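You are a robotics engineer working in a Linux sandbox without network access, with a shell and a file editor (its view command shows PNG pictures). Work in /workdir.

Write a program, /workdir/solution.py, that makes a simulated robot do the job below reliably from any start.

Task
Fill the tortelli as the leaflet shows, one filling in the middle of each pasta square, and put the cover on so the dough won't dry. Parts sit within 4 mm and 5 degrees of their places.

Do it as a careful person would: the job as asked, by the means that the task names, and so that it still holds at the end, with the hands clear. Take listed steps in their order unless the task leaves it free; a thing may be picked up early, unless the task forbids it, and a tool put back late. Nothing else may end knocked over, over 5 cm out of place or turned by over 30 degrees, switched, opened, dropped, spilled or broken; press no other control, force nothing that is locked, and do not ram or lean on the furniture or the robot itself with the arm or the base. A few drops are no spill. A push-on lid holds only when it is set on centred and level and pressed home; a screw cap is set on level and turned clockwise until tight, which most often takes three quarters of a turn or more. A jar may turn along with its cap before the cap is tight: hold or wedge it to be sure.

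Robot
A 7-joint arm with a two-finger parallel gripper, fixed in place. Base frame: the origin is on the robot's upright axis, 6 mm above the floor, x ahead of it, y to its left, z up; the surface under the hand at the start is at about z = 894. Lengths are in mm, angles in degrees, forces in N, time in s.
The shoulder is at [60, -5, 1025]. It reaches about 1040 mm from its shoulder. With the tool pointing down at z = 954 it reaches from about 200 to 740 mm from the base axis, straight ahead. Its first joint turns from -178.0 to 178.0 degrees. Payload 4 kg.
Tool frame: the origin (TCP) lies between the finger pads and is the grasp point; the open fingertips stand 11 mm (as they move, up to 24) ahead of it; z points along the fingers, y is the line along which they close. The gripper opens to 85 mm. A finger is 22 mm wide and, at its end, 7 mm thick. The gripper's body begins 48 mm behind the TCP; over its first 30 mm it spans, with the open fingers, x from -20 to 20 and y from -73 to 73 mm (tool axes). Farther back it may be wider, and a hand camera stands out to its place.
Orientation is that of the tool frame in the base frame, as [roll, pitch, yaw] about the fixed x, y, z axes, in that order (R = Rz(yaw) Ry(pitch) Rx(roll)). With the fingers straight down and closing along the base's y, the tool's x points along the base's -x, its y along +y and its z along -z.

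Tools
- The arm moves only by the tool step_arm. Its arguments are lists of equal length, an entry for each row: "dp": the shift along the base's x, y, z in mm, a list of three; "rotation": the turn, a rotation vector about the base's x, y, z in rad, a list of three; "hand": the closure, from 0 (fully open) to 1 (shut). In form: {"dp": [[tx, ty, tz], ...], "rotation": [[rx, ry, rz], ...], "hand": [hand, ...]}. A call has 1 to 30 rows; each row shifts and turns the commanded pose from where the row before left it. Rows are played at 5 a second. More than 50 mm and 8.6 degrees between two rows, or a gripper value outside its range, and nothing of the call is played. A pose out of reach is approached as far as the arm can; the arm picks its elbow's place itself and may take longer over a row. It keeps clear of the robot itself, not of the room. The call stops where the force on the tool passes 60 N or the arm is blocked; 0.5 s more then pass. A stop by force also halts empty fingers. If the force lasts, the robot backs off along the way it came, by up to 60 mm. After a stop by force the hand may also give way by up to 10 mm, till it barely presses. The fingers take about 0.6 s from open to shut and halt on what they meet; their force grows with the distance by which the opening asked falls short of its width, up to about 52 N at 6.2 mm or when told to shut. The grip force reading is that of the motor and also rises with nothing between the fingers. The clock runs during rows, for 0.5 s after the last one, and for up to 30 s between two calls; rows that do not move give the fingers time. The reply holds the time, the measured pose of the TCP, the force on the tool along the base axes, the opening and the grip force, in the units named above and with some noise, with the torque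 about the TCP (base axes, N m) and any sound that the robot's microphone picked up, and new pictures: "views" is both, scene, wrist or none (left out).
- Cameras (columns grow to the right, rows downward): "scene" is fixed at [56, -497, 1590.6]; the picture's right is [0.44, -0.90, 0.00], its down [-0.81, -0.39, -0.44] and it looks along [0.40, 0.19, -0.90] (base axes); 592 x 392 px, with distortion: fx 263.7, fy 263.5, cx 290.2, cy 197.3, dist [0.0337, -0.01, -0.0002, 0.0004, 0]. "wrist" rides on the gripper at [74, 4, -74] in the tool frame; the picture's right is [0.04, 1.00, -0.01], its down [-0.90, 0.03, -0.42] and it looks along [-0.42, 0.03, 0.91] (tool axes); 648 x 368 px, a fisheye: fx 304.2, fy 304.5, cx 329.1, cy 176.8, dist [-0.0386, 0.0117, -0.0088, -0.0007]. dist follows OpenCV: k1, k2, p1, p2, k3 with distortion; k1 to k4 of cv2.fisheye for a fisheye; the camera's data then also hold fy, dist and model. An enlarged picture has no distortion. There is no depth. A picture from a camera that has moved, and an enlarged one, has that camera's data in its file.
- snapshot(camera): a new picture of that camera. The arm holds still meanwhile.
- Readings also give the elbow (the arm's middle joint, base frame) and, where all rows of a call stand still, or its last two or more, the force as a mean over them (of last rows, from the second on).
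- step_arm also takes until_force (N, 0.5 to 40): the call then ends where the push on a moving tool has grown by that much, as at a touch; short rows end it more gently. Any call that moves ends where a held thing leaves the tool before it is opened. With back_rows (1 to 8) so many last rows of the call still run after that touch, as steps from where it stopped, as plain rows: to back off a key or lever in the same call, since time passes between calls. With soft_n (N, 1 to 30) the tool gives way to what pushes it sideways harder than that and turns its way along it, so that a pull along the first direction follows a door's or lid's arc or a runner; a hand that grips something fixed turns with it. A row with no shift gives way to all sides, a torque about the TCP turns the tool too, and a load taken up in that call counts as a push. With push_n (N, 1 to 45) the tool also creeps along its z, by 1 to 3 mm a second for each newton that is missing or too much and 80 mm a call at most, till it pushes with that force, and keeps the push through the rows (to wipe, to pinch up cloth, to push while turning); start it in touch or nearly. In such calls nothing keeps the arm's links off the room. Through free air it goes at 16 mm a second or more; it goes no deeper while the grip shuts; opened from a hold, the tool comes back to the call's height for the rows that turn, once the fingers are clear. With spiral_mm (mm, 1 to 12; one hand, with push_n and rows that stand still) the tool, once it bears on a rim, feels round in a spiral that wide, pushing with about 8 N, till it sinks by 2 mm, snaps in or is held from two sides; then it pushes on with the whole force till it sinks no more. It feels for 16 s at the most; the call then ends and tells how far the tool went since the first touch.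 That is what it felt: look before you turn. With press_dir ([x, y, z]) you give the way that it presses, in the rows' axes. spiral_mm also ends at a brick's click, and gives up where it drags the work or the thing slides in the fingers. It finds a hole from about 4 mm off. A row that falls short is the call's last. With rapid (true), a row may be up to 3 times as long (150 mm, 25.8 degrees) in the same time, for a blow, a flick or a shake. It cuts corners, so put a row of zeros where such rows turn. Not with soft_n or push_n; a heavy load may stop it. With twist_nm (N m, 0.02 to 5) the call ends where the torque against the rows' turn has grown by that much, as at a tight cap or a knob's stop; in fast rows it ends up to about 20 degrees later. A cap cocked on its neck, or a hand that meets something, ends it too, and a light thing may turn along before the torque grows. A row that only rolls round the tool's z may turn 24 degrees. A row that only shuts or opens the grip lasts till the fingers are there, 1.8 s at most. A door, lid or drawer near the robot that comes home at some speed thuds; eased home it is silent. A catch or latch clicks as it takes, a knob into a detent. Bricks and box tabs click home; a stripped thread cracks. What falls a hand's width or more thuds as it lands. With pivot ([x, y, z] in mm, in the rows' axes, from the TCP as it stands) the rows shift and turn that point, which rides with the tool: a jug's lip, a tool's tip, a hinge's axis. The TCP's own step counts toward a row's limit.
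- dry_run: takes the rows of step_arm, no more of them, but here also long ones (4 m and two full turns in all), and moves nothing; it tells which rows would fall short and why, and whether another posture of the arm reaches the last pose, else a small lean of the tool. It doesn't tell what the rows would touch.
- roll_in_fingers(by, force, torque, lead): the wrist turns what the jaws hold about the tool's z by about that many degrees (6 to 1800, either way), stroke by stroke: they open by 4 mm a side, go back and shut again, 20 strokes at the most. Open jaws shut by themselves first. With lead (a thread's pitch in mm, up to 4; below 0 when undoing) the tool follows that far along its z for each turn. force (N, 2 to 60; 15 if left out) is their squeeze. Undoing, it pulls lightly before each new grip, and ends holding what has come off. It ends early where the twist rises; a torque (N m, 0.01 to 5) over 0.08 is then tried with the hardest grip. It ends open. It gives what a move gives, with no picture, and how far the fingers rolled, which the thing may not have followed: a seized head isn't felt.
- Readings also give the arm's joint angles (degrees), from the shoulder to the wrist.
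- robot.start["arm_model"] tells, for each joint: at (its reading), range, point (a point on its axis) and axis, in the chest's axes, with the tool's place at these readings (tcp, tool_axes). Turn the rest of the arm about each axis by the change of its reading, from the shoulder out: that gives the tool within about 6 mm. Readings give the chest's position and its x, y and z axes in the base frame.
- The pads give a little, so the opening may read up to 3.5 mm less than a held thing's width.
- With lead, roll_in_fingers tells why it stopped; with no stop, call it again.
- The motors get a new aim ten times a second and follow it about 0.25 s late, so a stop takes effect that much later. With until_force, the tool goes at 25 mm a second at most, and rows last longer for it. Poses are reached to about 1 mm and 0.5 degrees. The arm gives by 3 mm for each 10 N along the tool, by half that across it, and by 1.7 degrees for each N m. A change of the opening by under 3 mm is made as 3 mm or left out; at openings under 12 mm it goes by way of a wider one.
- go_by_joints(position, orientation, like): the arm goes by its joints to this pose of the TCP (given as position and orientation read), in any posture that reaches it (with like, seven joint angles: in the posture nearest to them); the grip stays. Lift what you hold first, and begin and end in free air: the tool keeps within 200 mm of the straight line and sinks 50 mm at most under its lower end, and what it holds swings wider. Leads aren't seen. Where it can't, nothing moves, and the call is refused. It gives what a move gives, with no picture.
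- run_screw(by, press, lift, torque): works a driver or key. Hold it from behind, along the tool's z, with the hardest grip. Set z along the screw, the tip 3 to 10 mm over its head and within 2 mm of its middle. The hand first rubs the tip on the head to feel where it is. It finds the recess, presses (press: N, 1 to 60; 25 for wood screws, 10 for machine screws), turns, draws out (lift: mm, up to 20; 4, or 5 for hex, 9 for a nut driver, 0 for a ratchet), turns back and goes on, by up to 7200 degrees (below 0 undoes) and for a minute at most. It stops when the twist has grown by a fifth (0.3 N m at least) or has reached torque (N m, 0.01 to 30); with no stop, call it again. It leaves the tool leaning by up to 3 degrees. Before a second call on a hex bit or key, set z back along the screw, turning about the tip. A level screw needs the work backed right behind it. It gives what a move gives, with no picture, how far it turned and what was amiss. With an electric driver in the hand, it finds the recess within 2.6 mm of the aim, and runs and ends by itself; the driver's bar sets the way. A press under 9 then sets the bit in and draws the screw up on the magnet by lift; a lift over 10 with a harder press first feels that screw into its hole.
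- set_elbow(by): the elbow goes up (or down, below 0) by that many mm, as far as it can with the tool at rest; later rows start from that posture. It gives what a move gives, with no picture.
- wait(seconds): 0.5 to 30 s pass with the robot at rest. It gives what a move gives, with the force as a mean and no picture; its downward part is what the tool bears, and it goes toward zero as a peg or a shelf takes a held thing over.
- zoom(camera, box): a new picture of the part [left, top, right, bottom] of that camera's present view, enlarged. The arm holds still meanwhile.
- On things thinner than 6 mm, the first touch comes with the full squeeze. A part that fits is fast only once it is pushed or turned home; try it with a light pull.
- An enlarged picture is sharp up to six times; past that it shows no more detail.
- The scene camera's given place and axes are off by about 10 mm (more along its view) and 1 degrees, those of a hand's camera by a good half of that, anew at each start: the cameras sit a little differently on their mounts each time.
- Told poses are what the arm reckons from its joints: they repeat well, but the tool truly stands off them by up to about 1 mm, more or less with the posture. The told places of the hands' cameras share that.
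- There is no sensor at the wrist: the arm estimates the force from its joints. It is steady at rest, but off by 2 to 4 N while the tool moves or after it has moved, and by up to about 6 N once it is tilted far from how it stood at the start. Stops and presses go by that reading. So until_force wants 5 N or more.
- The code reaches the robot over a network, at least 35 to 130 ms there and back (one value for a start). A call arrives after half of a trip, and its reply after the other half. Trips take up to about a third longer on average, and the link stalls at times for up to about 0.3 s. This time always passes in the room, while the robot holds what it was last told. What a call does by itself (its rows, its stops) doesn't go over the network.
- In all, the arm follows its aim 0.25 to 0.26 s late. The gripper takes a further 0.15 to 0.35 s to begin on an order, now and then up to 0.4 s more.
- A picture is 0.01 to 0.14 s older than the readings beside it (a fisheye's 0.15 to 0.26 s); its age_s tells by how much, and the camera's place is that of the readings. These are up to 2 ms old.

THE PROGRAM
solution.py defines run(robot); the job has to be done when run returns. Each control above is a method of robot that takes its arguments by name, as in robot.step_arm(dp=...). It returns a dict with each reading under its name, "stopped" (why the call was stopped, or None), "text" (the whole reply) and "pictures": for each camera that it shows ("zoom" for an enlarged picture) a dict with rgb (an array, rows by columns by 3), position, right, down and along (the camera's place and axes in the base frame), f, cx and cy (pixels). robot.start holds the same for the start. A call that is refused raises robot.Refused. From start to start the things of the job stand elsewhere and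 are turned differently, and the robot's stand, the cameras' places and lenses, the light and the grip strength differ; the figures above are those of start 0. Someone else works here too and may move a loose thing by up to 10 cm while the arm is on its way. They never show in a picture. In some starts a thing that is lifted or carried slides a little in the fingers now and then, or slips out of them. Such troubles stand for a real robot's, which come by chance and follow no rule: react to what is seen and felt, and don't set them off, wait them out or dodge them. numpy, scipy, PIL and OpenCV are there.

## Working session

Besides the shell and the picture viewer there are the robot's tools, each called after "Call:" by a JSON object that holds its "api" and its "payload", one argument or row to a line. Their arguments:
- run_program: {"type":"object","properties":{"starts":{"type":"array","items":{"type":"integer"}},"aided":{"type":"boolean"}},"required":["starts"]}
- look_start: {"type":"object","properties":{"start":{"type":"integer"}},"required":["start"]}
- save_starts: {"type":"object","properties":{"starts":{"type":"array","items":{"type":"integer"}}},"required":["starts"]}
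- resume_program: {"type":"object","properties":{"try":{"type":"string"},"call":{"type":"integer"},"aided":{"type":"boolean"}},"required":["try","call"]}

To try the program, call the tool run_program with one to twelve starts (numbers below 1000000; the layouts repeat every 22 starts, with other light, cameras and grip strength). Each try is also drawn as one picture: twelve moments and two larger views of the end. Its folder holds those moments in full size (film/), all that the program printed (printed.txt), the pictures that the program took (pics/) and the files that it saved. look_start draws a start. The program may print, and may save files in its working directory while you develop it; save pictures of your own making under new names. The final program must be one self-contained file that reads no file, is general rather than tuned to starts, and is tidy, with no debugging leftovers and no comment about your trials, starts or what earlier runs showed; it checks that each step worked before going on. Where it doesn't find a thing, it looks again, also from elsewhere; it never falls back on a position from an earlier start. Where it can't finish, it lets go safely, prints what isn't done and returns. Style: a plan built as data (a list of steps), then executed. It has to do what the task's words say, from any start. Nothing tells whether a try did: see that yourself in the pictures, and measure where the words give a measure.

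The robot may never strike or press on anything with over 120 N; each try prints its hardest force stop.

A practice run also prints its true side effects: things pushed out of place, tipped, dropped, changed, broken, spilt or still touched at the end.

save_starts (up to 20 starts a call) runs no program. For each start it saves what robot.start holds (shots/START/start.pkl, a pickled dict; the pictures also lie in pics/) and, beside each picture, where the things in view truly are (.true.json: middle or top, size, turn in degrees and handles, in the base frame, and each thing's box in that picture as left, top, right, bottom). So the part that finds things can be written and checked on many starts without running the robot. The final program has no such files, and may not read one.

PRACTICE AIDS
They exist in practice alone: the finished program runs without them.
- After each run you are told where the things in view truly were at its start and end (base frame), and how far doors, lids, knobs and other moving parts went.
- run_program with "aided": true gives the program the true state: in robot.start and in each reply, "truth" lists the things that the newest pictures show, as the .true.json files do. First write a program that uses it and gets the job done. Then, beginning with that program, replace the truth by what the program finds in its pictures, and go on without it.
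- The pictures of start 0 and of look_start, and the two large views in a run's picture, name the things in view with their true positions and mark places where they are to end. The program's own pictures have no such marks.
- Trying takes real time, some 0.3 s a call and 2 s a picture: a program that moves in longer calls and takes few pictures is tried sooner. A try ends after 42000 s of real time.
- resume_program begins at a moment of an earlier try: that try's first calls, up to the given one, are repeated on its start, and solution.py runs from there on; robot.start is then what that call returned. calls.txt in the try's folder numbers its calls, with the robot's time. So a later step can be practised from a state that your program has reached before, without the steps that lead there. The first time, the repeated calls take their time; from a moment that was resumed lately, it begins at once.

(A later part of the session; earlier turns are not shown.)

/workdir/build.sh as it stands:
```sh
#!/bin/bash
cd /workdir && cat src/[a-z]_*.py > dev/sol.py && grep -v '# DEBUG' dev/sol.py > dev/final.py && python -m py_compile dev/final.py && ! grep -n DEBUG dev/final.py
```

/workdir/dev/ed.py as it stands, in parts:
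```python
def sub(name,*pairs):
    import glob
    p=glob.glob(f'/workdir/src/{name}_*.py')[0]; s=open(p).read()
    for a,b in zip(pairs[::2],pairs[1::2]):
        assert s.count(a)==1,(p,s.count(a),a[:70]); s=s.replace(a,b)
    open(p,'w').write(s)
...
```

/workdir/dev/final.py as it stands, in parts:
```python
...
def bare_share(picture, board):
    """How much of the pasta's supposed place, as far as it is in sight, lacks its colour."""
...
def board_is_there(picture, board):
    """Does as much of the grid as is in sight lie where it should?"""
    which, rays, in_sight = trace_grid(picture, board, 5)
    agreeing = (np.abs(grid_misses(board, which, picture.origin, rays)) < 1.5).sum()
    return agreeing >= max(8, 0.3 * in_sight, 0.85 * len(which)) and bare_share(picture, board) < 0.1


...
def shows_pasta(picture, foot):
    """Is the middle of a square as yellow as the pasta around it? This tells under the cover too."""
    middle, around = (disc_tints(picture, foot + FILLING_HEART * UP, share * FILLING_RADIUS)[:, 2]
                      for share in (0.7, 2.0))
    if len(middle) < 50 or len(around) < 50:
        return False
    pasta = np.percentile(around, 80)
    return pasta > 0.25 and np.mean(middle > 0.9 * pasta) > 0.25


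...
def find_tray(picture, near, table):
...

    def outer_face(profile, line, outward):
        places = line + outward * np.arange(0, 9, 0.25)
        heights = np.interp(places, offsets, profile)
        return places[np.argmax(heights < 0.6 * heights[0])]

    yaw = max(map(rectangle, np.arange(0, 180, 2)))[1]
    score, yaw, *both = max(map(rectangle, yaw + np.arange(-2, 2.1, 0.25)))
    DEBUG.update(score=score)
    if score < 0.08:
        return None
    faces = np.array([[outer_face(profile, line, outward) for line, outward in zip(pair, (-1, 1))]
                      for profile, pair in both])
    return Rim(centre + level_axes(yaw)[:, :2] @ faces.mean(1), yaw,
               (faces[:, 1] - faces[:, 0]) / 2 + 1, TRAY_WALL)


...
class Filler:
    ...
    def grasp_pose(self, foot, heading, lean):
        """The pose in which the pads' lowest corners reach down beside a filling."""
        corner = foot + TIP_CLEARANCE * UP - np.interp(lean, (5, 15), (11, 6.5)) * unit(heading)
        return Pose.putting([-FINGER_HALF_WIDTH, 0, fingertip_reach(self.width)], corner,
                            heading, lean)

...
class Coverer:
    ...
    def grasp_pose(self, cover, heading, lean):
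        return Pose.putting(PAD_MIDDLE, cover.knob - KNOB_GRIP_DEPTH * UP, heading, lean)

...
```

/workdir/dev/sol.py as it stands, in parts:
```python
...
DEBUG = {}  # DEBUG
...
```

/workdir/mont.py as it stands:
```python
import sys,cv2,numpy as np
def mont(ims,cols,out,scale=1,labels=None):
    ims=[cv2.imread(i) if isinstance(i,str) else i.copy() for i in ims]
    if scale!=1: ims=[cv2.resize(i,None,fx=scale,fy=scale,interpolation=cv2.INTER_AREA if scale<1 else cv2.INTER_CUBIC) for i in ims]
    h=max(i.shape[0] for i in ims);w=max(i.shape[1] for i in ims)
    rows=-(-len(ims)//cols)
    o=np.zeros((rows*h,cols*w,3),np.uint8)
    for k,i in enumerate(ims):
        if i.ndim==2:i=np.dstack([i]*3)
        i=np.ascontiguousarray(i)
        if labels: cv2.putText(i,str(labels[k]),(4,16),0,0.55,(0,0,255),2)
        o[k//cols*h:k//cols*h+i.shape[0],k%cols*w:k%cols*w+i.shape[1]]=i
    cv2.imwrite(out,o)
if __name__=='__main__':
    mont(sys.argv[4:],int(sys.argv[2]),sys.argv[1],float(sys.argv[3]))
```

```bash
cd /workdir && cat src/i_filler.py src/k_plan.py
```

```text
# ------------------------------------------------------- filling the squares

FILLING_WIDTH = 31.1
FILLING_HOVER, TIP_CLEARANCE, FINGER_ROOM = 45.0, 2.5, 1.5
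# Jaws that stand a millimetre short of the opening asked may press hard enough to crush a filling.
SAFE_SQUEEZE, FELT_FORCE = 0.8, 1.4
PLACED_WITHIN, STILL_WITHIN = 1.8, 3.0


@dataclass
class Grasp:
    """How to take a filling; slide is the way it has to be drawn off a rim first."""
    filling: Filling
    heading: float
    lean: float
    slide: float
    cost: float


class Filler:
    """Brings fillings to the middles of the pasta squares."""

    def __init__(self, bench):
        self.bench, self.arm, self.eye = bench, bench.arm, bench.eye
        self.width = FILLING_WIDTH * bench.board.scale
        self.wide = self.width + 6.5
        self.failed = []

    def grasp_pose(self, foot, heading, lean):
        """The pose in which the pads' lowest corners reach down beside a filling."""
        corner = foot + TIP_CLEARANCE * UP - np.interp(lean, (5, 15), (11, 6.5)) * unit(heading)
        return Pose.putting([-FINGER_HALF_WIDTH, 0, fingertip_reach(self.width)], corner,
                            heading, lean)

    def strain(self, pose):
        """How awkward it is to come down to a pose; infinite if that can't be done."""
        poses = pose, pose.shifted(FILLING_HOVER * UP)
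        if not all(map(self.bench.allows, poses)):
            return np.inf
        return (0.1 * abs(wrap(pose.heading - self.arm.azimuth(pose.at)))
                + 15 * sum(not self.bench.is_easy(pose) for pose in poses))

    def easiest_heading(self, foot, lean):
        """The strain and the heading with which a filling is best set down at foot."""
        return min((self.strain(self.grasp_pose(foot, heading, lean)), heading)
                   for heading in self.arm.azimuth(foot) + np.arange(-90, 91, 10))

    def finger_room(self, pose, others):
        """The least distance from the closing fingers to the rims and to other fillings."""
        across = np.linspace(self.width / 2, self.wide / 2 + 7.5, 5)
        points = pose.to_base(list(itertools.product(
            np.linspace(-1, 1, 7) * FINGER_HALF_WIDTH, [*across, *-across],
            fingertip_reach(self.wide) - np.array([0, 8]))))
        room = [np.hypot(*(points - foot)[:, :2].T) - self.width / 2
                + 0.6 * np.maximum(points[:, 2] - foot[2] - 11, 0) for foot in others]
        room += [np.maximum(rim.distance(points), points[:, 2] - rim.centre[2])
                 for rim in self.bench.rims]
        return float(np.min(room))

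    def over_rim(self, foot):
        """The place above a foot at which a grasp stays clear of the nearest rim's top."""
        rim = min(self.bench.rims, key=lambda rim: rim.distance(foot))
        return at_height(foot, rim.centre[2] + 2.0 - TIP_CLEARANCE)

    def best_grasp(self, filling, lean_costs):
        """The roomiest and easiest way to take a filling, or None if it is out of reach."""
        foot, tray = filling.foot, self.bench.tray
        others = [other.foot for other in self.bench.fillings
                  if other is not filling and flat_distance(other.foot, foot) < 80]
        failed = [grasp for grasp in self.failed if flat_distance(grasp.filling.foot, foot) < 4]

        def room_after(slide, heading, lean):
            end = foot + slide * unit(heading + 90)
            room = self.finger_room(self.grasp_pose(end, heading, lean), others)
            if slide:
                above = self.grasp_pose(self.over_rim(foot) + 2 * UP, heading, lean)
                room = min(room, self.finger_room(above, others),
                           *(flat_distance(end, other) - self.width for other in others),
                           *(rim.distance(end) - self.width / 2 + 3 for rim in self.bench.rims))
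            return room

        options = []
        for heading, lean in itertools.product(self.arm.azimuth(foot) + np.arange(-95, 96, 5),
                                               lean_costs):
            pose = self.grasp_pose(foot, heading, lean)
            overhang = max(0, tray.beyond(pose.to_base(self.eye.mount.origin))) if tray else 0
            repeats = sum(abs(wrap(grasp.heading - heading, 180)) < 20 for grasp in failed)
            cost = self.strain(pose) + lean_costs[lean] + 0.08 * overhang + 30 * repeats
            options += [Grasp(filling, heading, lean, slide, cost + 45 * bool(slide) + abs(slide))
                        for slide in (0, 10, -10, 16, -16)]
        best = None
        for grasp in sorted(options, key=lambda grasp: grasp.cost):
            if grasp.cost >= (best.cost if best else np.inf):
                break
            room = room_after(grasp.slide, grasp.heading, grasp.lean)
            grasp.cost += 7 * max(0, 3.5 - room) + 40 * max(0, FINGER_ROOM - room)
            if best is None or grasp.cost < best.cost:
                best = grasp
        return best

    def nearest(self, fillings, place, within):
        near = [filling for filling in fillings if flat_distance(filling.foot, place) < within]
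        return min(near, key=lambda filling: flat_distance(filling.foot, place), default=None)

    def candidates(self, kind, edge, number):
        """The known fillings that may go to a square; those astray on the board come first."""
        bench = self.bench
        free = [filling for filling in bench.fillings if filling.kind == kind]
        placed = {n: self.nearest(free, bench.board.square(edge, n), 25) for n in range(1, 6)}
        if placed[number]:
            return [placed[number]]
        free = [filling for filling in free if filling not in placed.values()]
        in_the_way = self.nearest(free, bench.board.square(edge, number), 48)
        groups = [[filling for filling in free if rim.beyond(filling.foot) < 0]
                  for rim in bench.rims]
        return [in_the_way] if in_the_way else next(filter(None, groups), free)

    def search(self, *square):
        """Look over the bench until a filling for a square shows, then take a closer look."""
        bench = self.bench
        for picture in itertools.chain(bench.sweep(25), bench.sweep(42), bench.sweep(10)):
            found = bench.note_fillings(picture)
            wanted = self.candidates(*square)
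            if wanted:
                group = [filling.foot for filling in {*found, *wanted}
                         if flat_distance(filling.foot, wanted[0].foot) < 300
                         and (bench.board.rim.beyond(filling.foot) > 0 or filling is wanted[0])]
                bench.survey((np.min(group, 0) + np.max(group, 0)) / 2)
                if self.candidates(*square):
                    return
        raise GiveUp("no filling of that kind is to be seen")

    def choose(self, kind, edge, number):
        """The grasp of the filling that is best taken next; far ones go first."""
        if not self.candidates(kind, edge, number):
            self.search(kind, edge, number)
        target = self.bench.board.square(edge, number)
        lean_costs = {lean: self.easiest_heading(target, lean)[0] + 0.4 * lean
                      for lean in range(0, 51, 5)}
        grasps = [self.best_grasp(filling, lean_costs)
                  for filling in self.candidates(kind, edge, number)]
        if not any(grasps):
            raise GiveUp("the filling or its square is out of reach")
        return min(filter(None, grasps), key=lambda grasp: grasp.cost
                   - 0.1 * flat_distance(grasp.filling.foot, self.arm.shoulder))

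    def look_at(self, kind, place, within):
        """The filling that a new picture shows near a place, or None."""
        picture = self.eye.look()
        if self.bench.board.rim.beyond(place) < 0 and not self.bench.track_board(picture):
            return None
        found = self.bench.note_fillings(picture, [place])
        return self.nearest([filling for filling in found if filling.kind == kind], place, within)

    def look_around(self, place):
        tray = self.bench.tray
        self.bench.survey(tray.centre if tray and tray.beyond(place) < 0 else place)

    def approach(self, grasp):
        """Hover over a filling and measure it anew. False if it is no longer there."""
        kind, foot = grasp.filling.kind, grasp.filling.foot
        self.arm.opening = self.wide
        hover = self.grasp_pose(foot + FILLING_HOVER * UP, grasp.heading, grasp.lean)
        if not self.bench.travel(hover):
            self.failed.append(grasp)
            self.bench.fillings.remove(grasp.filling)
            self.bench.back_off()
            return False
        grasp.filling = self.look_at(kind, foot, 4.5)
        if grasp.filling is None:
            self.look_around(foot)
        return grasp.filling is not None

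    def straddle(self, pose):
        """Lower the open fingers round a filling. False if they land on something."""
        self.arm.move(pose.shifted(18 * UP), 120)
        self.arm.feel(pose, 25, 7)
        return self.arm.pose.at[2] - pose.at[2] < 3.5

    def draw_off_rim(self, grasp):
        """Nudge a filling, by its top, to where the fingers fit beside it."""
        foot, way = grasp.filling.foot, np.sign(grasp.slide) * unit(grasp.heading + 90)
        if self.straddle(self.grasp_pose(self.over_rim(foot), grasp.heading, grasp.lean)):
            self.arm.set_opening(self.width)
            self.arm.feel(self.arm.pose.shifted((abs(grasp.slide) + 2) * way), 20, 6)
            self.arm.set_opening(self.wide)
        self.failed.append(grasp)
        self.arm.rise(FILLING_HOVER)
        self.look_around(foot)

    def grip(self):
        """Close the jaws a little farther each time until they feel a thing as wide as a filling."""
        arm, gap = self.arm, self.width
        for closing in range(14):
            arm.set_opening(gap - SAFE_SQUEEZE)
            gap = arm.gap
            print('GRIP', round(self.width - arm.opening, 1), round(gap - arm.opening, 1), arm.grip_force)  # DEBUG
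            if not self.width - 6 < gap < self.width + 1:
                break
            if arm.grip_force > FELT_FORCE - 0.06 * closing:
                return True
            arm.set_opening(self.width + 4)
        return False

    def pick(self, grasp):
        """Grip and lift a filling. Returns where its foot is in the tool frame, or None."""
        foot = grasp.filling.foot
        if self.straddle(self.grasp_pose(foot, grasp.heading, grasp.lean)) and self.grip():
            in_hand = self.arm.pose.to_tool(foot) * [1, 0, 1]
            self.bench.fillings.remove(grasp.filling)
            self.arm.rise(FILLING_HOVER)
            return in_hand
        print('NO GRIP')  # DEBUG
        self.failed.append(grasp)
        self.arm.set_opening(self.wide)
        self.arm.rise(FILLING_HOVER)
        self.look_around(foot)
        return None

    def still_holds(self, kind, in_hand):
        """So light a grip may cease to be felt; then the camera tells."""
        heart = self.arm.pose.to_base(in_hand) + FILLING_HEART * UP
        return self.arm.holds() or shows_filling(self.eye.look(), kind, heart)

    def carry(self, in_hand, kind, edge, number):
        """Bring the held filling over a square. Returns the pose that sets it down, or None."""
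        bench, origin, relocated = self.bench, self.arm.pose, False
        for _ in range(4):
            square = bench.board.square(edge, number)
            heading = self.easiest_heading(square, origin.lean)[1]
            arrived = self.still_holds(kind, in_hand) and bench.travel(
                Pose.putting(in_hand, square + FILLING_HOVER * UP, heading, origin.lean))
            if not self.still_holds(kind, in_hand):
                return None
            if arrived:
                picture = self.eye.look()
                body = itertools.product((-16, 16), (-16, 16), (0, 12))
                picture.hide(self.arm.pose.to_base(in_hand) + list(body) @ level_axes(heading).T)
                if bench.track_board(picture) or relocated:
                    return Pose.putting(in_hand, bench.board.square(edge, number), heading,
                                        origin.lean)
                bench.relocate_board()
                relocated = True
        bench.travel(origin)
        raise GiveUp("the square can't be reached")

    def set_down(self, pose):
        """Lower the held filling onto the pasta, without pressing it in, and let go."""
        self.arm.move(pose.shifted(9 * UP), 120)
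        self.arm.feel(pose, 12, 6)
        self.arm.set_opening(self.wide)
        self.arm.rise(pose.at[2] + FILLING_HOVER - self.arm.pose.at[2])

    def is_centred(self, filling, edge, number):
        return bool(filling) and flat_distance(
            filling.foot, self.bench.board.square(edge, number)) < PLACED_WITHIN

    def fill(self, kind, edge, number):
        """One go at a square. True if its filling is then seen in its middle."""
        grasp = self.choose(kind, edge, number)
        print('GRASP', kind, edge, number, grasp.filling.foot.round(1), round(grasp.heading - self.arm.azimuth(grasp.filling.foot)), grasp.lean, grasp.slide, round(grasp.cost))  # DEBUG
        if not self.approach(grasp):
            return False
        if self.is_centred(grasp.filling, edge, number):
            return True
        if grasp.slide:
            self.draw_off_rim(grasp)
            return False
        in_hand = self.pick(grasp)
        if in_hand is None:
            return False
        pose = self.carry(in_hand, kind, edge, number)
        if pose is None:
            print('LOST', self.arm.grip_force)  # DEBUG
            self.arm.opening = self.wide
            self.bench.survey(at_height(self.arm.pose.at, self.bench.table))
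            return False
        self.set_down(pose)
        filling = self.look_at(kind, self.bench.board.square(edge, number), 30)
        print('PLACED', filling and (filling.foot - self.bench.board.square(edge, number)).round(1))  # DEBUG
        if filling is None:
            self.bench.survey(self.bench.board.centre)
        return self.is_centred(filling, edge, number)

    def misfilled(self, squares):
        """Look over the board, half by half. Returns the squares that aren't as they should be."""
        bench = self.bench
        self.arm.opening = FULL_GAP
        for end in (-1, 1):
            found = bench.survey(bench.board.to_base([end * SQUARE, 0, 0]), 250)
            squares = [(kind, edge, number) for kind, edge, number in squares
                       if (number - 3) * end < 0 or not self.nearest(
                           [filling for filling in found if filling.kind == kind],
                           bench.board.square(edge, number), STILL_WITHIN)]
        print('MISFILLED', squares)  # DEBUG
        return squares

    def lost_under_cover(self, squares):
        """Look through the cover. True if one of the squares has lost its filling meanwhile."""
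        board = self.bench.board
        self.bench.view(board.centre, 340)
        picture = self.eye.zoom(board.centre, 520)
        return any(shows_pasta(picture, board.square(edge, number)) for _, edge, number in squares)


# ------------------------------------------------------------------ the plan

@dataclass
class Step:
    """attempt(*arguments) has one go at the goal and tells whether it was seen to be met."""
    goal: str
    attempt: Callable
    arguments: tuple = ()
    tries_left: int = 14
    done: bool = False
    trouble: str = "it didn't work out"


def make_plan(bench, recipe):
    """The steps for a recipe, which lists a kind of filling and an edge for each row."""
    filler, coverer = Filler(bench), Coverer(bench)

    def fill(*square):
        filled = filler.fill(*square)
        check.done = check.done and filled
        return filled

    def filled_squares():
        return [step.arguments for step in fills if step.done]

    def look_through_cover():
        if filler.lost_under_cover(filled_squares()):
            print('UNDERCOVER')  # DEBUG
            raise Setback
        return True

    def reopen_misfilled():
        wrong = filler.misfilled(filled_squares())
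        for step in fills:
            step.done = step.done and step.arguments not in wrong
        return True

    fills = []
    for kind, edge in recipe:
        far_first = sorted(range(1, 6), key=lambda number: -flat_distance(
            bench.board.square(edge, number), bench.arm.shoulder))
        fills += [Step(f"a {kind} filling on square {number} along the {edge} edge",
                       fill, (kind, edge, number)) for number in far_first]
    check = Step("a check of the fillings", reopen_misfilled)
    return [Step("the board uncovered for filling", coverer.clear_board), *fills, check,
            Step("the cover on the board", coverer.put_on),
            Step("a check of the fillings under the cover", look_through_cover, tries_left=2)]


def execute(plan, bench):
    """Work on the first open step until none is left; a setback opens the checks again."""
    while step := next((step for step in plan if step.tries_left and not step.done), None):
        step.tries_left -= 1
        try:
            step.done = step.attempt(*step.arguments)
        except Setback:
            for check in plan:
                check.done = check.done and bool(check.arguments)
        except (GiveUp, bench.robot.Refused) as trouble:
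            print('TROUBLE', trouble)  # DEBUG
            step.tries_left, step.trouble = step.tries_left // 8, str(trouble)
            bench.let_go()


def run(robot):
    bench = Bench(robot)
    try:
        bench.board = bench.spot_board()
        bench.locate_leaflet()
        bench.calibrate()
        plan = make_plan(bench, bench.read_leaflet())
    except (GiveUp, robot.Refused) as trouble:
        print(f"Not done: the fillings and the cover ({trouble}).")
        return
    execute(plan, bench)
    bench.let_go()
    for step in plan:
        if not step.done:
            print(f"Not done: {step.goal} ({step.trouble}).")
    if all(step.done for step in plan):
        print("Done: the tortelli are filled and covered.")
```

```bash
cd /workdir && cat src/j_coverer.py
```

```text
# ------------------------------------------------------ putting the cover on

PAD_MIDDLE, KNOB_GRIP_DEPTH = np.array([0.0, 0.0, 10.0]), 7.0
COVER_LIFT = 55.0
# Farther from its shoulder the arm lacks the strength to lift the cover.
LIFTING_REACH = 860.0


class Coverer:
    """Carries the cover by its knob and seats it between the board's rims."""

    def __init__(self, bench):
        self.bench, self.arm, self.eye = bench, bench.arm, bench.eye
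        self.scale, self.reach = bench.board.scale, LIFTING_REACH
        self.lowest = bench.table + KNOB_TOP * self.scale
        self.cover = self.parking = None
        self.failed = []

    @property
    def seat(self):
        """The cover as it is to end."""
        board = self.bench.board
        return Cover(board.to_base([0, 0, LINER_TOP + KNOB_TOP - PASTA_TOP]), board.yaw, self.scale)

    def lies_clear(self):
        return self.cover.rim.gap_to(self.bench.board.rim) > -RIM_WIDTH

    def beside_board(self, picture):
        """Blank out the board and the leaflet, whose lines would pass for the cover's edges."""
        rim = self.bench.board.rim
        outline = replace(rim, half=rim.half + 1).outline(8)
        picture.hide(np.vstack([outline, outline - RIM_TOP * UP]))
        return self.bench.past_leaflet(picture)

    def knob_at_rest(self, picture, near):
        """The knob of a cover that has been put down; on the bench its height is known."""
        top = fit_knob(picture, near, self.scale)
        if top is not None and top[2] < self.lowest + 4:
            return meet_level(picture.origin, top - picture.origin, self.lowest)
        return top

    def identify(self, near):
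        """The cover whose knob a new picture shows near a place, or None."""
        picture = self.eye.zoom(near, 440)
        knob = self.knob_at_rest(picture, near)
        if knob is None:
            return None
        cover, framing = fit_cover(self.beside_board(picture), knob, self.scale)
        print('COVER', knob.round(1), round(cover.yaw, 1), DEBUG['tilt'], DEBUG['score'])  # DEBUG
        if self.bench.board.rim.beyond(knob) < -30:
            return cover if framing > 5 else replace(self.seat, knob=knob)
        return cover if framing > 9 else None

    def locate(self):
        """Search the bench for the cover."""
        bench = self.bench
        self.arm.set_opening(FULL_GAP)
        bench.back_off()
        bench.locate_leaflet()
        for picture in itertools.chain(bench.sweep(50), bench.sweep(30), bench.sweep(65)):
            for knob in find_knobs(picture, self.lowest, self.scale)[:3]:
                cover = self.identify(knob)
                if cover:
                    bench.view(cover.knob, 240, lean=30)
                    return self.identify(cover.knob) or cover
        raise GiveUp("the cover is nowhere to be seen")

    def grasp_pose(self, cover, heading, lean):
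        return Pose.putting(PAD_MIDDLE, cover.knob - KNOB_GRIP_DEPTH * UP, heading, lean)

    def room_around(self, outline):
        """The distances from the cover's outline to the leaflet, the wall and the robot."""
        leaflet = self.bench.leaflet
        points = outline - COVER_TOP * self.scale * UP
        to_robot = np.hypot(*(points - self.arm.shoulder)[:, :2].T) - 110
        return np.min([leaflet.distance(points), leaflet.wall_distance(points), to_robot], axis=1)

    def route(self, start, end, cover):
        """Poses that take a cover, held at start, to end clear of the leaflet; or None."""
        outline = start.to_tool(cover.rim.outline(20))
        margins = np.min([self.room_around(pose.to_base(outline)) - 2 for pose in (start, end)],
                         axis=0, initial=30)

        def is_free(route):
            poses = (self.arm.between(a, b, share) for a, b in zip([start] + route, route)
                     for share in np.linspace(0.05, 0.95, 16))
            return all((self.room_around(pose.to_base(outline)) > margins).all()
                       and self.bench.allows(pose, 10) for pose in poses)

        out = unit(self.bench.leaflet.yaw - 90)
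        for first, last in sorted(itertools.product((0, 40, 80, 130, 190, 260), repeat=2), key=sum):
            route = [pose.shifted(by * out) for pose, by in ((start, first), (end, last)) if by]
            if is_free(route + [end]):
                return route + [end]
        return None

    def choose(self, cover, goal):
        """The heading and lean to take the cover with, and the turn that brings it to goal."""
        bench, turn = self.bench, wrap(goal.yaw - cover.yaw, 180)
        radial = self.arm.azimuth(cover.knob)
        options = []
        for heading, lean, turn in itertools.product(
                radial + np.arange(-90, 91, 5), range(20, 77, 4), (turn, wrap(turn + 180))):
            ends = self.grasp_pose(cover, heading, lean), self.grasp_pose(goal, heading + turn, lean)
            poses = [pose.shifted(by * UP) for by in (COVER_LIFT, 0) for pose in ends]
            off_radial = np.array([heading - radial, heading + turn - self.arm.azimuth(goal.knob)])
            if abs(off_radial[1]) < 110 and all(map(bench.allows, poses)):
                cost = (abs(lean - 28) + (off_radial ** 2).sum() / 200
                        + 10 * sum(not bench.is_easy(pose) for pose in poses)
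                        + 40 * sum(abs(heading - other[0]) < 12 and abs(lean - other[1]) < 6
                                   for other in self.failed))
                options.append((cost, heading, lean, turn, poses[:2]))
        lifted = replace(cover, knob=cover.knob + COVER_LIFT * UP)
        for _, heading, lean, turn, ends in sorted(options, key=lambda option: option[0])[:60]:
            if self.route(*ends, lifted):
                return heading, lean, turn
        raise GiveUp("the arm can't move the cover from where it lies")

    def pick(self, goal):
        """Grip the cover's knob. Returns the pose that brings the cover to goal, or None."""
        arm, expected = self.arm, self.cover
        heading, lean, turn = self.choose(expected, goal)
        print('KNOB', round(heading - self.arm.azimuth(expected.knob)), lean, round(turn))  # DEBUG
        arm.opening = FULL_GAP
        if not self.bench.travel(self.grasp_pose(expected, heading, lean).shifted(COVER_LIFT * UP)):
            self.failed.append((heading, lean))
            self.bench.back_off()
            return None
        knob = self.knob_at_rest(self.eye.zoom(expected.knob, 150), expected.knob)
        print('HOVER', None if knob is None else (knob - expected.knob).round(1))  # DEBUG
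        if knob is None or flat_distance(knob, expected.knob) > 6:
            self.cover = None
            return None
        self.cover = replace(expected, knob=knob)
        pose = self.grasp_pose(self.cover, heading, lean)
        arm.move(pose.shifted(28 * UP), 120)
        arm.opening = 55
        arm.feel(pose, 25, 8)
        if arm.is_at(pose):
            arm.set_opening(0)
        if arm.opening == 0 and arm.holds():
            in_hand = arm.pose.to_tool(knob) * [1, 0, 1]
            self.cover.knob = arm.pose.to_base(in_hand)
            return Pose.putting(in_hand, goal.knob, arm.pose.heading + turn, arm.pose.lean)
        self.failed.append((heading, lean))
        self.release()
        self.cover = None
        return None

    def haul(self, pose, speed=130):
        """Move with the cover in the hand. False if the arm falls short or loses it."""
        arm, before = self.arm, self.arm.pose
        arrived = arm.move(pose, speed)
        self.cover = Cover(arm.pose.to_base(before.to_tool(self.cover.knob)),
                           self.cover.yaw + arm.pose.heading - before.heading, self.scale)
        return arrived and arm.holds()

    def lift(self):
        lifted = self.haul(self.arm.pose.shifted(COVER_LIFT * UP), 80)
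        if self.arm.holds() and not lifted:
            self.reach -= 40
        return lifted

    def carry(self, end):
        """Bring the lifted cover over the pose that is to set it down."""
        route = self.route(self.arm.pose, end.shifted(COVER_LIFT * UP), self.cover)
        return bool(route) and all(map(self.haul, route))

    def lower(self, pose):
        """Lower the held cover until it bears. Returns how far short of pose that is."""
        arm = self.arm
        if arm.pose.at[2] > pose.at[2] + 25:
            arm.feel(pose.shifted(20 * UP), 25, 8)
        for _ in range(2):
            if arm.pose.at[2] > pose.at[2] + 1.5:
                arm.feel(pose.shifted(-4 * UP), 10, 6)
                print('DOWN', (arm.pose.at - pose.at).round(1), round(wrap(arm.pose.heading - pose.heading), 2))  # DEBUG
        return arm.pose.at[2] - pose.at[2]

    def release(self):
        self.arm.set_opening(55)
        self.arm.opening = FULL_GAP
        self.arm.rise(COVER_LIFT)

    def put_down(self, end):
        """Put the cover down, if it is still in the hand, at end or as near as it gets."""
        arm = self.arm
        if arm.holds() and flat_distance(arm.pose.at, end.at) > 10:
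            self.carry(end)
        if arm.holds():
            self.lower(replace(arm.pose, at=at_height(arm.pose.at, end.at[2])))
        self.release()
        self.cover = None

    def nearer_place(self):
        """Where the cover can be slid to, by the shortest way, to be within lifting reach."""
        cover, board = self.cover, self.bench.board.rim

        def room(shift):
            rim = replace(cover, knob=cover.knob + shift).rim
            return np.array([rim.gap_to(board), *self.room_around(rim.outline(20))])

        needed = np.minimum([15, 25, 25, 25], room(0) - 2)
        inward = self.arm.azimuth(cover.knob) + 180
        for length, turn in itertools.product(range(20, 330, 10), sorted(range(-70, 71, 5), key=abs)):
            shift = length * unit(inward + turn)
            if (flat_distance(cover.knob + shift, self.arm.shoulder) < self.reach - 20 and all(
                    (room(share * shift) > needed).all() for share in np.linspace(0.1, 1, 10))):
                return replace(cover, knob=cover.knob + shift)
        raise GiveUp("the cover lies too far away")

    def draw_near(self):
        end = self.pick(self.nearer_place())
        if end:
            self.arm.rise(2)
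            self.arm.feel(end.shifted(2 * UP), 25, 12)
            self.put_down(replace(end, at=at_height(self.arm.pose.at, end.at[2])))

    def sees_board(self, picture):
        """Is the board still in its place? Glare on the cover may hide its grid."""
        return self.bench.track_board(picture) or bare_share(picture, self.bench.board) < 0.08

    def line_up(self):
        """Bring the held cover over its seat by sight. Returns the pose that seats it, or None."""
        arm = self.arm
        for _ in range(4):
            picture = self.eye.zoom(self.cover.knob, 400)
            knob = fit_knob(picture, self.cover.knob, self.scale)
            print('HAND', None if knob is None else (knob - self.cover.knob).round(1), end=' ')  # DEBUG
            knob = self.cover.knob if knob is None else knob
            picture.hide(knob + 18 * spokes(np.arange(0, 360, 45)) @ np.eye(2, 3))
            if not self.sees_board(picture):
                print('NO BOARD', DEBUG.get('fit'))  # DEBUG
                return None
            was = self.cover.yaw  # DEBUG
            self.cover = fit_cover(self.beside_board(picture), knob, self.scale, self.cover.yaw)[0]
            turn = wrap(self.seat.yaw - self.cover.yaw, 180)
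            pose = Pose.putting(arm.pose.to_tool(self.cover.levelled_knob), self.seat.knob,
                                arm.pose.heading + turn, arm.pose.lean)
            print(round(self.cover.yaw - was, 2), DEBUG['tilt'], DEBUG['score'], DEBUG['fit'], 'fix', (pose.at - arm.pose.at).round(1), round(turn, 2))  # DEBUG
            if abs(turn) < 0.6 and flat_distance(pose.at, arm.pose.at) < 2.5:
                break
            if not self.haul(replace(pose, at=at_height(pose.at, arm.pose.at[2])), 60):
                return None
        return pose

    def lower_into_seat(self):
        """False, with the cover up again, if it can't be brought down to the board's rims."""
        pose = self.line_up()
        over = self.arm.pose
        if pose and self.lower(pose) < 14 and self.arm.holds():
            return True
        self.arm.move(over, 80)
        return False

    def is_seated(self):
        """Sight the knob from two sides: it stands higher where the cover lies on a rim."""
        planes, offsets = [], []
        for lean in (55, 5):
            self.bench.view(self.seat.knob, 220, lean=lean)
            picture = self.eye.zoom(self.seat.knob, 380)
            knob = fit_knob(picture, self.seat.knob, self.scale)
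            if knob is None:
                self.cover = None
                raise Setback
            self.bench.track_board(picture)
            planes.append(picture.plane_through(knob))
            offsets.append(planes[-1] @ (knob - self.seat.knob))
            print('SIGHT', round(self.arm.pose.lean), (knob - self.seat.knob).round(1), DEBUG['fit'])  # DEBUG
        offset = np.linalg.lstsq(np.vstack(planes), np.hstack(offsets), rcond=None)[0]
        print('SEAT', offset.round(1))  # DEBUG
        self.cover = replace(self.seat, knob=self.seat.knob + offset)
        return offset[2] < 2.0 and np.hypot(*offset[:2]) < 3.8

    def clear_board(self):
        """One go at getting the cover off the board. True once it is seen lying beside it."""
        if self.parking is None:
            return True
        self.cover = self.cover or self.locate()
        if self.lies_clear():
            return True
        end = self.pick(self.parking)
        if end:
            grip = self.arm.pose
            self.put_down(end if self.lift() else grip)
        return False

    def put_on(self):
        """One go at covering the board. True if the cover is then seen in its seat."""
        self.cover = self.cover or self.locate()
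        if flat_distance(self.cover.knob, self.arm.shoulder) > self.reach:
            self.draw_near()
            return False
        if self.lies_clear():
            self.parking = self.cover
        end = self.pick(self.seat)
        if end is None:
            return False
        grip = self.arm.pose
        if not (self.lift() and self.carry(end) and self.lower_into_seat()):
            self.put_down(grip)
            raise Setback
        self.release()
        return self.is_seated()
```

```bash
cd /workdir/dev && cat ed.py && cat > /tmp/e1.py <<'EOF'
from ed import *
sub('e', "    DEBUG.update(score=score)\n", "")
sub('e', "    return None\n\nDEBUG = {}  # DEBUG\n\ndef find_fillings", "    return None\n\n\nDEBUG = {}  # DEBUG\ndef find_fillings")
sub('c', "    return agreeing >= max(8, 0.3 * in_sight, 0.85 * len(which)) and bare_share(picture, board) < 0.1\n",
 "    needed = max(8, 0.3 * in_sight, 0.85 * len(which))\n    return agreeing >= needed and bare_share(picture, board) < 0.1\n")
sub('e', '"""Is the middle of a square as yellow as the pasta around it? This tells under the cover too."""', '"""Is a square\'s middle as yellow as the pasta around it? This tells under the cover too."""')
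sub('i', '"""Close the jaws a little farther each time until they feel a thing as wide as a filling."""', '"""Close the jaws a little farther each time until they feel a thing of the right width."""')
sub('j', "            ends = self.grasp_pose(cover, heading, lean), self.grasp_pose(goal, heading + turn, lean)\n",
 "            ends = (self.grasp_pose(cover, heading, lean),\n                    self.grasp_pose(goal, heading + turn, lean))\n")
sub('j', "        for length, turn in itertools.product(range(20, 330, 10), sorted(range(-70, 71, 5), key=abs)):\n",
 "        turns = sorted(range(-70, 71, 5), key=abs)\n        for length, turn in itertools.product(range(20, 330, 10), turns):\n")
EOF
PYTHONPATH=. python /tmp/e1.py; cd ..; ./build.sh; awk 'length>100 {print FILENAME": "FNR": "$0}' dev/final.py; python -m pyflakes dev/final.py 2>&1 | head; python -m pycodestyle --max-line-length=100 dev/final.py 2>&1 | head; cat dev/devsolution.py; cat dev/lg.sh
```

```text
def sub(name,*pairs):
    import glob
    p=glob.glob(f'/workdir/src/{name}_*.py')[0]; s=open(p).read()
    for a,b in zip(pairs[::2],pairs[1::2]):
        assert s.count(a)==1,(p,s.count(a),a[:70]); s=s.replace(a,b)
    open(p,'w').write(s)
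def cut(name,start,end,new):
    import glob
    p=glob.glob(f'/workdir/src/{name}_*.py')[0]; s=open(p).read()
    assert s.count(start)==1,(p,s.count(start),start); i=s.index(start); j=s.index(end,i+1) if end else len(s)
    open(p,'w').write(s[:i]+new+s[j:])
python3.13: No module named pyflakes
python3.13: No module named pycodestyle
import sys; sys.path.insert(0,'/workdir/dev')
import sol,hook
def run(robot): hook.record(robot,sol.run)
#!/bin/bash
# lg.sh 022_45 [from to] : prints with call numbers; with range also the calls
f=/workdir/runs/${1/_/_start}/log.txt
if [ -z "$2" ]; then awk '/^[0-9]+ /{n=$1; next} {print n": "$0}' $f; else awk -v a=$2 -v b=$3 '/^[0-9]+ /{n=$1+0} n>=a&&n<=b' $f; fi | sed -E 's/np\.(True_|float64|False_)//g; s/ q\[[^]]*\]//; s#(execute|put_on|fill)/##g; s#/play##; s/stopped in row//; s/the force on the tool changed.*/FORCE/' | cut -c1-${W:-125}
```

```bash
cd /workdir && ls; ls runs 2>/dev/null | tail -12; W=150 dev/lg.sh 023_104 | grep -v '^GRIP' | head -120
```

```text
build.sh
dev
mont.py
pics
runs
shots
solution.py
src
start0
tab.py
view
022_start44
022_start45
022_start47
022_start51
023_start100
023_start101
023_start102
023_start103
023_start104
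023_start105
023_start45
023_start47
17: CAL [-2.6 -5.   9.1] [0.66 0.19 0.43] Board(centre=array([ 544.17371233, -394.45124719,  901.61073405]), yaw=(-79.57509509622817), scale=(0.981090
28: GRASP spinach green 5 [638.8 -15.3 898.4] 0 15 0 6
33: GRIP 0.8 0.3 0.0
35: GRIP 1.3 0.8 1.2
37: GRIP 1.3 0.8 0.7
39: GRIP 1.3 0.8 1.6
51: PLACED [ 0.9 -2.1  0. ]
51: GRASP spinach green 5 [ 601.4 -520.8  901.6] 0 15 0 38
56: GRIP 0.8 0.3 0.3
58: GRIP 1.3 0.8 1.5
66: PLACED [-0.8  0.   0. ]
66: GRASP spinach green 4 [694.2 -66.8 898.4] -45 5 0 10
71: GRIP 0.8 0.3 1.0
73: GRIP 1.3 0.8 0.9
75: GRIP 1.3 0.8 0.2
77: GRIP 1.3 0.8 1.8
85: PLACED [0.3 0.5 0. ]
85: GRASP spinach green 3 [664.7  34.4 898.4] -65 0 0 6
90: GRIP 0.8 -0.2 0.0
92: GRIP 1.8 0.6 0.5
94: GRIP 2.0 0.3 1.0
96: GRIP 2.5 0.8 1.2
98: GRIP 2.5 0.8 1.8
106: PLACED [ 0.8 -0.2  0. ]
106: GRASP spinach green 2 [573.8 -16.8 898.4] -40 0 0 4
111: GRIP 0.8 -0.2 0.1
113: GRIP 1.8 0.8 1.1
115: GRIP 1.8 0.6 1.7
123: PLACED [-0.8  0.2  0. ]
123: GRASP spinach green 1 [479.2 -68.1 898.4] -10 0 0 1
128: GRIP 0.8 0.3 0.0
130: GRIP 1.3 0.8 0.8
132: GRIP 1.3 0.8 0.6
134: GRIP 1.3 0.8 1.2
136: GRIP 1.3 0.8 0.8
138: GRIP 1.3 0.8 1.1
146: PLACED [0.1 0.6 0. ]
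146: GRASP chickpea ochre 5 [644.2 -68.3 898.4] 0 10 0 4
151: GRIP 0.8 0.3 0.4
153: GRIP 1.3 0.8 1.1
155: GRIP 1.3 0.8 0.5
157: GRIP 1.3 0.8 2.2
165: PLACED [ 0.3 -1.2  0. ]
165: GRASP chickpea ochre 4 [601.3 -82.1 898.4] 0 0 0 0
170: GRIP 0.8 0.3 0.3
172: GRIP 1.3 0.3 1.1
174: GRIP 1.8 0.8 1.6
182: PLACED [-1.5  0.2  0. ]
182: GRASP chickpea ochre 3 [532.3 -47.9 898.4] 0 0 0 0
187: GRIP 0.8 -0.2 0.4
189: GRIP 1.8 0.8 1.7
197: PLACED [-0.4  0.4  0. ]
197: GRASP chickpea ochre 2 [ 496.2 -141.8  898.4] 30 0 0 3
201: GRASP chickpea ochre 2 [ 499.4 -139.1  898.4] 15 0 0 2
206: GRIP 0.8 0.3 1.2
208: GRIP 1.3 0.8 1.3
210: GRIP 1.3 0.8 0.7
212: GRIP 1.3 0.8 1.5
220: PLACED [-1.   0.2  0. ]
220: GRASP chickpea ochre 1 [ 562.5 -133.   898.4] -40 0 0 9
225: GRIP 0.8 0.3 0.4
227: GRIP 1.3 0.3 1.4
235: PLACED [-1.8  0.8  0. ]
235: GRASP chickpea ochre 1 [ 485.3 -268.6  901.6] 90 0 0 11
240: GRIP 0.8 0.3 0.3
242: GRIP 1.3 0.3 1.3
244: GRIP 1.8 0.8 1.8
252: PLACED [-0.4 -0.5  0. ]
256: MISFILLED []
267: COVER [ 661.4 -731.7  961.5] 1.5 [0.3 0.5] 22.1
269: COVER [ 663.2 -732.2  961.5] 1.2 [0.  0.1] 22.2
269: KNOB -5 52 0
271: HOVER [-0.5  1.6  0. ]
290: COVER [ 491.3 -717.9  961.5] 1.5 [-0.3  0. ] 27.5
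292: COVER [ 493.  -717.6  961.5] 1.6 [0. 0.] 32.0
292: KNOB -30 36 99
294: HOVER [0.4 0.2 0. ]
300: HAND [-0.2 -0.3 -0.1] -0.02 [0.5 0.3] 8.7 (113, 113, 115, , (0.01)) fix [ -1.5  -0.  -57. ] 0.26
302: DOWN [-0.2 -0.5 -0.2] 0.19
307: SIGHT 40 [ 0.5 -0.5 -0.8] (171, 159, 180, , (0.05))
309: SIGHT 5 [ 0.4 -0.4 -0.7] (179, 154, 189, , (0.04))
309: SEAT [ 0.5 -0.5 -0.5]
311: UNDERCOVER
311: KNOB 60 32 -99
313: HOVER [-0.6  0.3  0.8]
320: DOWN [ 1.1 -0.3  0.5] 0.06
333: COVER [ 492.  -717.8  961.5] 2.0 [-0.3  0. ] 27.8
335: COVER [ 492.8 -718.4  961.5] 2.0 [-0.3  0.2] 33.8
339: MISFILLED []
339: KNOB -30 36 98
341: HOVER [1.2 1.5 0. ]
347: HAND [-0.3 -0.4  0.9] -0.62 [0.1 1.7] 7.9 (114, 114, 115, , (0.01)) fix [ -0.7   2.6 -56.8] 0.47
349: HAND [ 0.2  0.1 -0.1] -0.44 [-0.2  2.7] 7.5 (112, 112, 114, , (0.01)) fix [ -0.2   1.7 -57.1] 0.94
351: HAND [ 0.  -0.  -0.3] 0.84 [0. 0.] 6.7 (112, 112, 114, , (0.01)) fix [  0.5  -3.1 -56.8] -1.13
353: HAND [-0.   0.   0.4] -0.52 [-0.2  2.4] 9.0 (114, 114, 115, , (0.01)) fix [ -0.9   2.9 -56.2] 0.68
356: DOWN [0.3 0.4 8.4] 0.12
357: DOWN [0.6 0.2 8.4] 0.22
362: SIGHT 40 [-0.3  2.9  7.8] (171, 168, 180, , (0.05))
364: SIGHT 5 [-0.1  2.9  8. ] (179, 171, 189, , (0.05))
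364: SEAT [-0.2  2.9  7.6]
364: KNOB 0 28 0
366: HOVER [-0.6  0.2  0.8]
372: HAND [-0.3 -0.1 -0.1] 0.4 [ 0.4 -0.3] 12.0 (107, 107, 110, , (0.02)) fix [ -1.2   0.3 -55.4] -0.64
374: HAND [ 0.3  0.1 -0.3] 0.3 [ 0.8 -0.4] 10.0 (106, 106, 110, , (0.02)) fix [ -0.    0.7 -54.8] 0.07
376: DOWN [0.1 0.1 8.6] 0.32
377: DOWN [0.2 0.1 7.9] 0.28
381: SIGHT 40 [-0.9  1.1 -0.7] (170, 161, 180, , (0.05))
383: SIGHT 5 [-0.8  1.1  0.1] (181, 181, 189, , (0.04))
383: SEAT [-0.9  1.2 -0.6]
387: Done: the tortelli are filled and covered.
```

```bash
cd /workdir && W=160 dev/lg.sh 023_104 305 313; W=160 dev/lg.sh 023_104 345 357;  W=160 dev/lg.sh 023_104 370 387; cat dev/show.py; cat dev/load.py
```

```text
305 is_seated/view/travel/raise_elbow t399.8 p[537.6,-395.1,1023.7] F[-1.3,1.1,2.9] g85.3 
306 view/travel/move t402.4 p[468.5,-325.5,1058.2] F[-0.3,0.6,3.2] g85.3 
307 is_seated/zoom
SIGHT 40 [ 0.5 -0.5 -0.8] (171, 159, 180, , (0.05))
308 view/travel/move t404.9 p[523.3,-369.0,1099.9] F[1.5,0.1,0.5] g85.3 
309 is_seated/zoom
SIGHT 5 [ 0.4 -0.4 -0.7] (179, 154, 189, , (0.04))
SEAT [ 0.5 -0.5 -0.5]
310 view/travel/move t406.6 p[477.6,-329.1,1134.1] F[1.6,-0.3,2.7] g85.3 
311 look_through_cover/lost_under_cover/zoom
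UNDERCOVER
KNOB 60 32 -99
312 pick/travel/move t409.5 p[539.7,-397.4,1023.7] F[-1.8,1.7,0.1] g85.3 
313 clear_board/pick/zoom
HOVER [-0.6  0.3  0.8]
345 lift/haul/move t461.2 p[494.6,-711.3,1017.0] F[0.0,-1.8,-1.5] g28.0 
346 carry/haul/move t466.0 p[538.5,-396.1,1024.8] F[0.7,0.3,0.1] g28.0 
347 lower_into_seat/line_up/zoom
HAND [-0.3 -0.4  0.9] -0.62 [0.1 1.7] 7.9 (114, 114, 115, , (0.01)) fix [ -0.7   2.6 -56.8] 0.47
348 line_up/haul/move t467.6 p[537.4,-394.0,1025.1] F[0.7,0.9,-0.8] g28.0 
349 lower_into_seat/line_up/zoom
HAND [ 0.2  0.1 -0.1] -0.44 [-0.2  2.7] 7.5 (112, 112, 114, , (0.01)) fix [ -0.2   1.7 -57.1] 0.94
350 line_up/haul/move t469.2 p[537.5,-392.2,1025.2] F[0.8,0.7,-0.5] g28.0 
351 lower_into_seat/line_up/zoom
HAND [ 0.  -0.  -0.3] 0.84 [0. 0.] 6.7 (112, 112, 114, , (0.01)) fix [  0.5  -3.1 -56.8] -1.13
352 line_up/haul/move t470.8 p[538.3,-395.6,1024.2] F[-1.2,1.8,0.4] g28.0 
353 lower_into_seat/line_up/zoom
HAND [-0.   0.   0.4] -0.52 [-0.2  2.4] 9.0 (114, 114, 115, , (0.01)) fix [ -0.9   2.9 -56.2] 0.68
354 line_up/haul/move t472.4 p[536.2,-392.5,1024.7] F[-1.1,0.3,-0.6] g28.0 
355 lower_into_seat/lower/feel t474.6 p[537.9,-392.4,987.8] F[-1.2,1.3,1.5] g28.0 
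356 lower_into_seat/lower/feel t477.0 p[537.7,-392.3,976.4] F[-1.5,1.2,1.0] g28.0  9: FORCE
DOWN [0.3 0.4 8.4] 0.12
357 lower_into_seat/lower/feel t478.2 p[538.0,-392.5,976.4] F[-1.3,0.9,1.3] g28.0  3: FORCE
DOWN [0.6 0.2 8.4] 0.22
370 lift/haul/move t496.6 p[540.0,-389.1,1032.5] F[-1.3,1.3,-1.6] g28.0 
371 carry/haul/move t497.8 p[540.9,-391.7,1024.1] F[-0.5,-0.5,-0.2] g28.0 
372 lower_into_seat/line_up/zoom
HAND [-0.3 -0.1 -0.1] 0.4 [ 0.4 -0.3] 12.0 (107, 107, 110, , (0.02)) fix [ -1.2   0.3 -55.4] -0.64
373 line_up/haul/move t499.4 p[539.5,-392.0,1023.8] F[0.2,-0.3,-0.4] g28.0 
374 lower_into_seat/line_up/zoom
HAND [ 0.3  0.1 -0.3] 0.3 [ 0.8 -0.4] 10.0 (106, 106, 110, , (0.02)) fix [ -0.    0.7 -54.8] 0.07
375 lower_into_seat/lower/feel t501.8 p[539.5,-390.8,988.0] F[0.1,0.6,0.0] g28.0 
376 lower_into_seat/lower/feel t504.2 p[539.6,-391.2,977.6] F[-0.6,1.4,0.6] g28.0  9: FORCE
DOWN [0.1 0.1 8.6] 0.32
377 lower_into_seat/lower/feel t505.7 p[539.7,-391.2,976.9] F[-1.5,1.0,0.8] g28.0  4: FORCE
DOWN [0.2 0.1 7.9] 0.28
378 release/set_opening t506.8 p[539.7,-391.1,977.2] F[-2.0,1.0,1.7] g55.2 
379 release/rise/move t508.4 p[539.0,-391.0,1032.4] F[0.4,-0.3,0.7] g85.3 
380 view/travel/move t509.9 p[469.3,-325.0,1057.9] F[1.3,-0.1,2.3] g85.3 
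381 is_seated/zoom
SIGHT 40 [-0.9  1.1 -0.7] (170, 161, 180, , (0.05))
382 view/travel/move t512.2 p[523.4,-370.1,1099.5] F[-0.7,1.8,0.5] g85.3 
383 is_seated/zoom
SIGHT 5 [-0.8  1.1  0.1] (181, 181, 189, , (0.04))
SEAT [-0.9  1.2 -0.6]
384 view/travel/move t514.0 p[478.5,-328.7,1134.3] F[-1.1,-0.6,1.6] g85.3 
385 look_through_cover/lost_under_cover/zoom
386 back_off/overlook/swing/turn_joints t515.5 p[471.4,-321.6,1201.6] F[-1.2,0.7,1.8] g85.3 
387 let_go/back_off/overlook/rest t516.6 p[471.6,-321.7,1201.3] F[-1.2,0.7,1.8] g85.3 
Done: the tortelli are filled and covered.
from load import *
ims=[];L=[]
for a in sys.argv[3:]:
    d,ns=a.split(':'); R=Run(glob.glob('/workdir/runs/'+d.replace('_','_start'))[0])
    for p in R.pics(only=[int(n) for n in ns.split(',')]):
        im=bgr(p.rgb); c,_=cv2.findContours(p.usable,cv2.RETR_LIST,cv2.CHAIN_APPROX_SIMPLE); cv2.drawContours(im,c,-1,(255,0,255),1)
        ims.append(im); L.append(f'{d}:{p.n}')
mont(ims,int(sys.argv[1]),'/workdir/view/a.png',float(sys.argv[2]),L)
import sys; sys.path[:0]=['/workdir/dev','/workdir']
import sol,pickle,json,glob,types,time
from sol import *
from mont import mont
LAY=json.load(open('/workdir/dev/layouts.json'))
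def truth(s,n): return [t for t in LAY[str(s%22)] if n in t['name']]
class Run:
        s.path=path; s.start_no=int(path.rstrip('/').split('start')[-1]); d=pickle.load(open(path+'/data.pkl','rb')); s.calls=d['calls']; s.notes=d['notes']; s.start=d['start']
        if s.notes: s.board=Board(**s.notes['board']); s.leaflet=Leaflet(**s.notes['leaflet'])
    def pics(s,tag=None,name=None,raw=False,fn=None,only=None):
        rob=types.SimpleNamespace(start=s.start); arm=Arm(rob); eye=Eye(rob,arm); out=[]
        if s.notes and not raw: eye.shift,eye.turn=s.notes['shift'],s.notes['turn']
        for n,c in enumerate(s.calls,1):
            r=c['reply']
            if 'position' in r and c['name']!='dry_run': arm.note(r)
            if r.get('pictures') and c['kw'].get('camera')=='wrist' and tag in(None,c['tag']) and name in(None,c['name']) and (fn is None or fn in c['stack']) and (only is None or n in only):
                p=eye.develop(list(r['pictures'].values())[0]); p.n=n; p.truth=r.get('truth'); p.pose=arm.pose; p.tool=arm.axes; p.gap=arm.gap; p.stack=c['stack']; out.append(p)
        return out
def bgr(im): return np.ascontiguousarray(np.clip(im,0,255).astype(np.uint8)[...,::-1])
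```

```bash
cd /workdir/dev && python show.py 2 1.0 023_104:311,385,347,353
```

```text
(no output)
```

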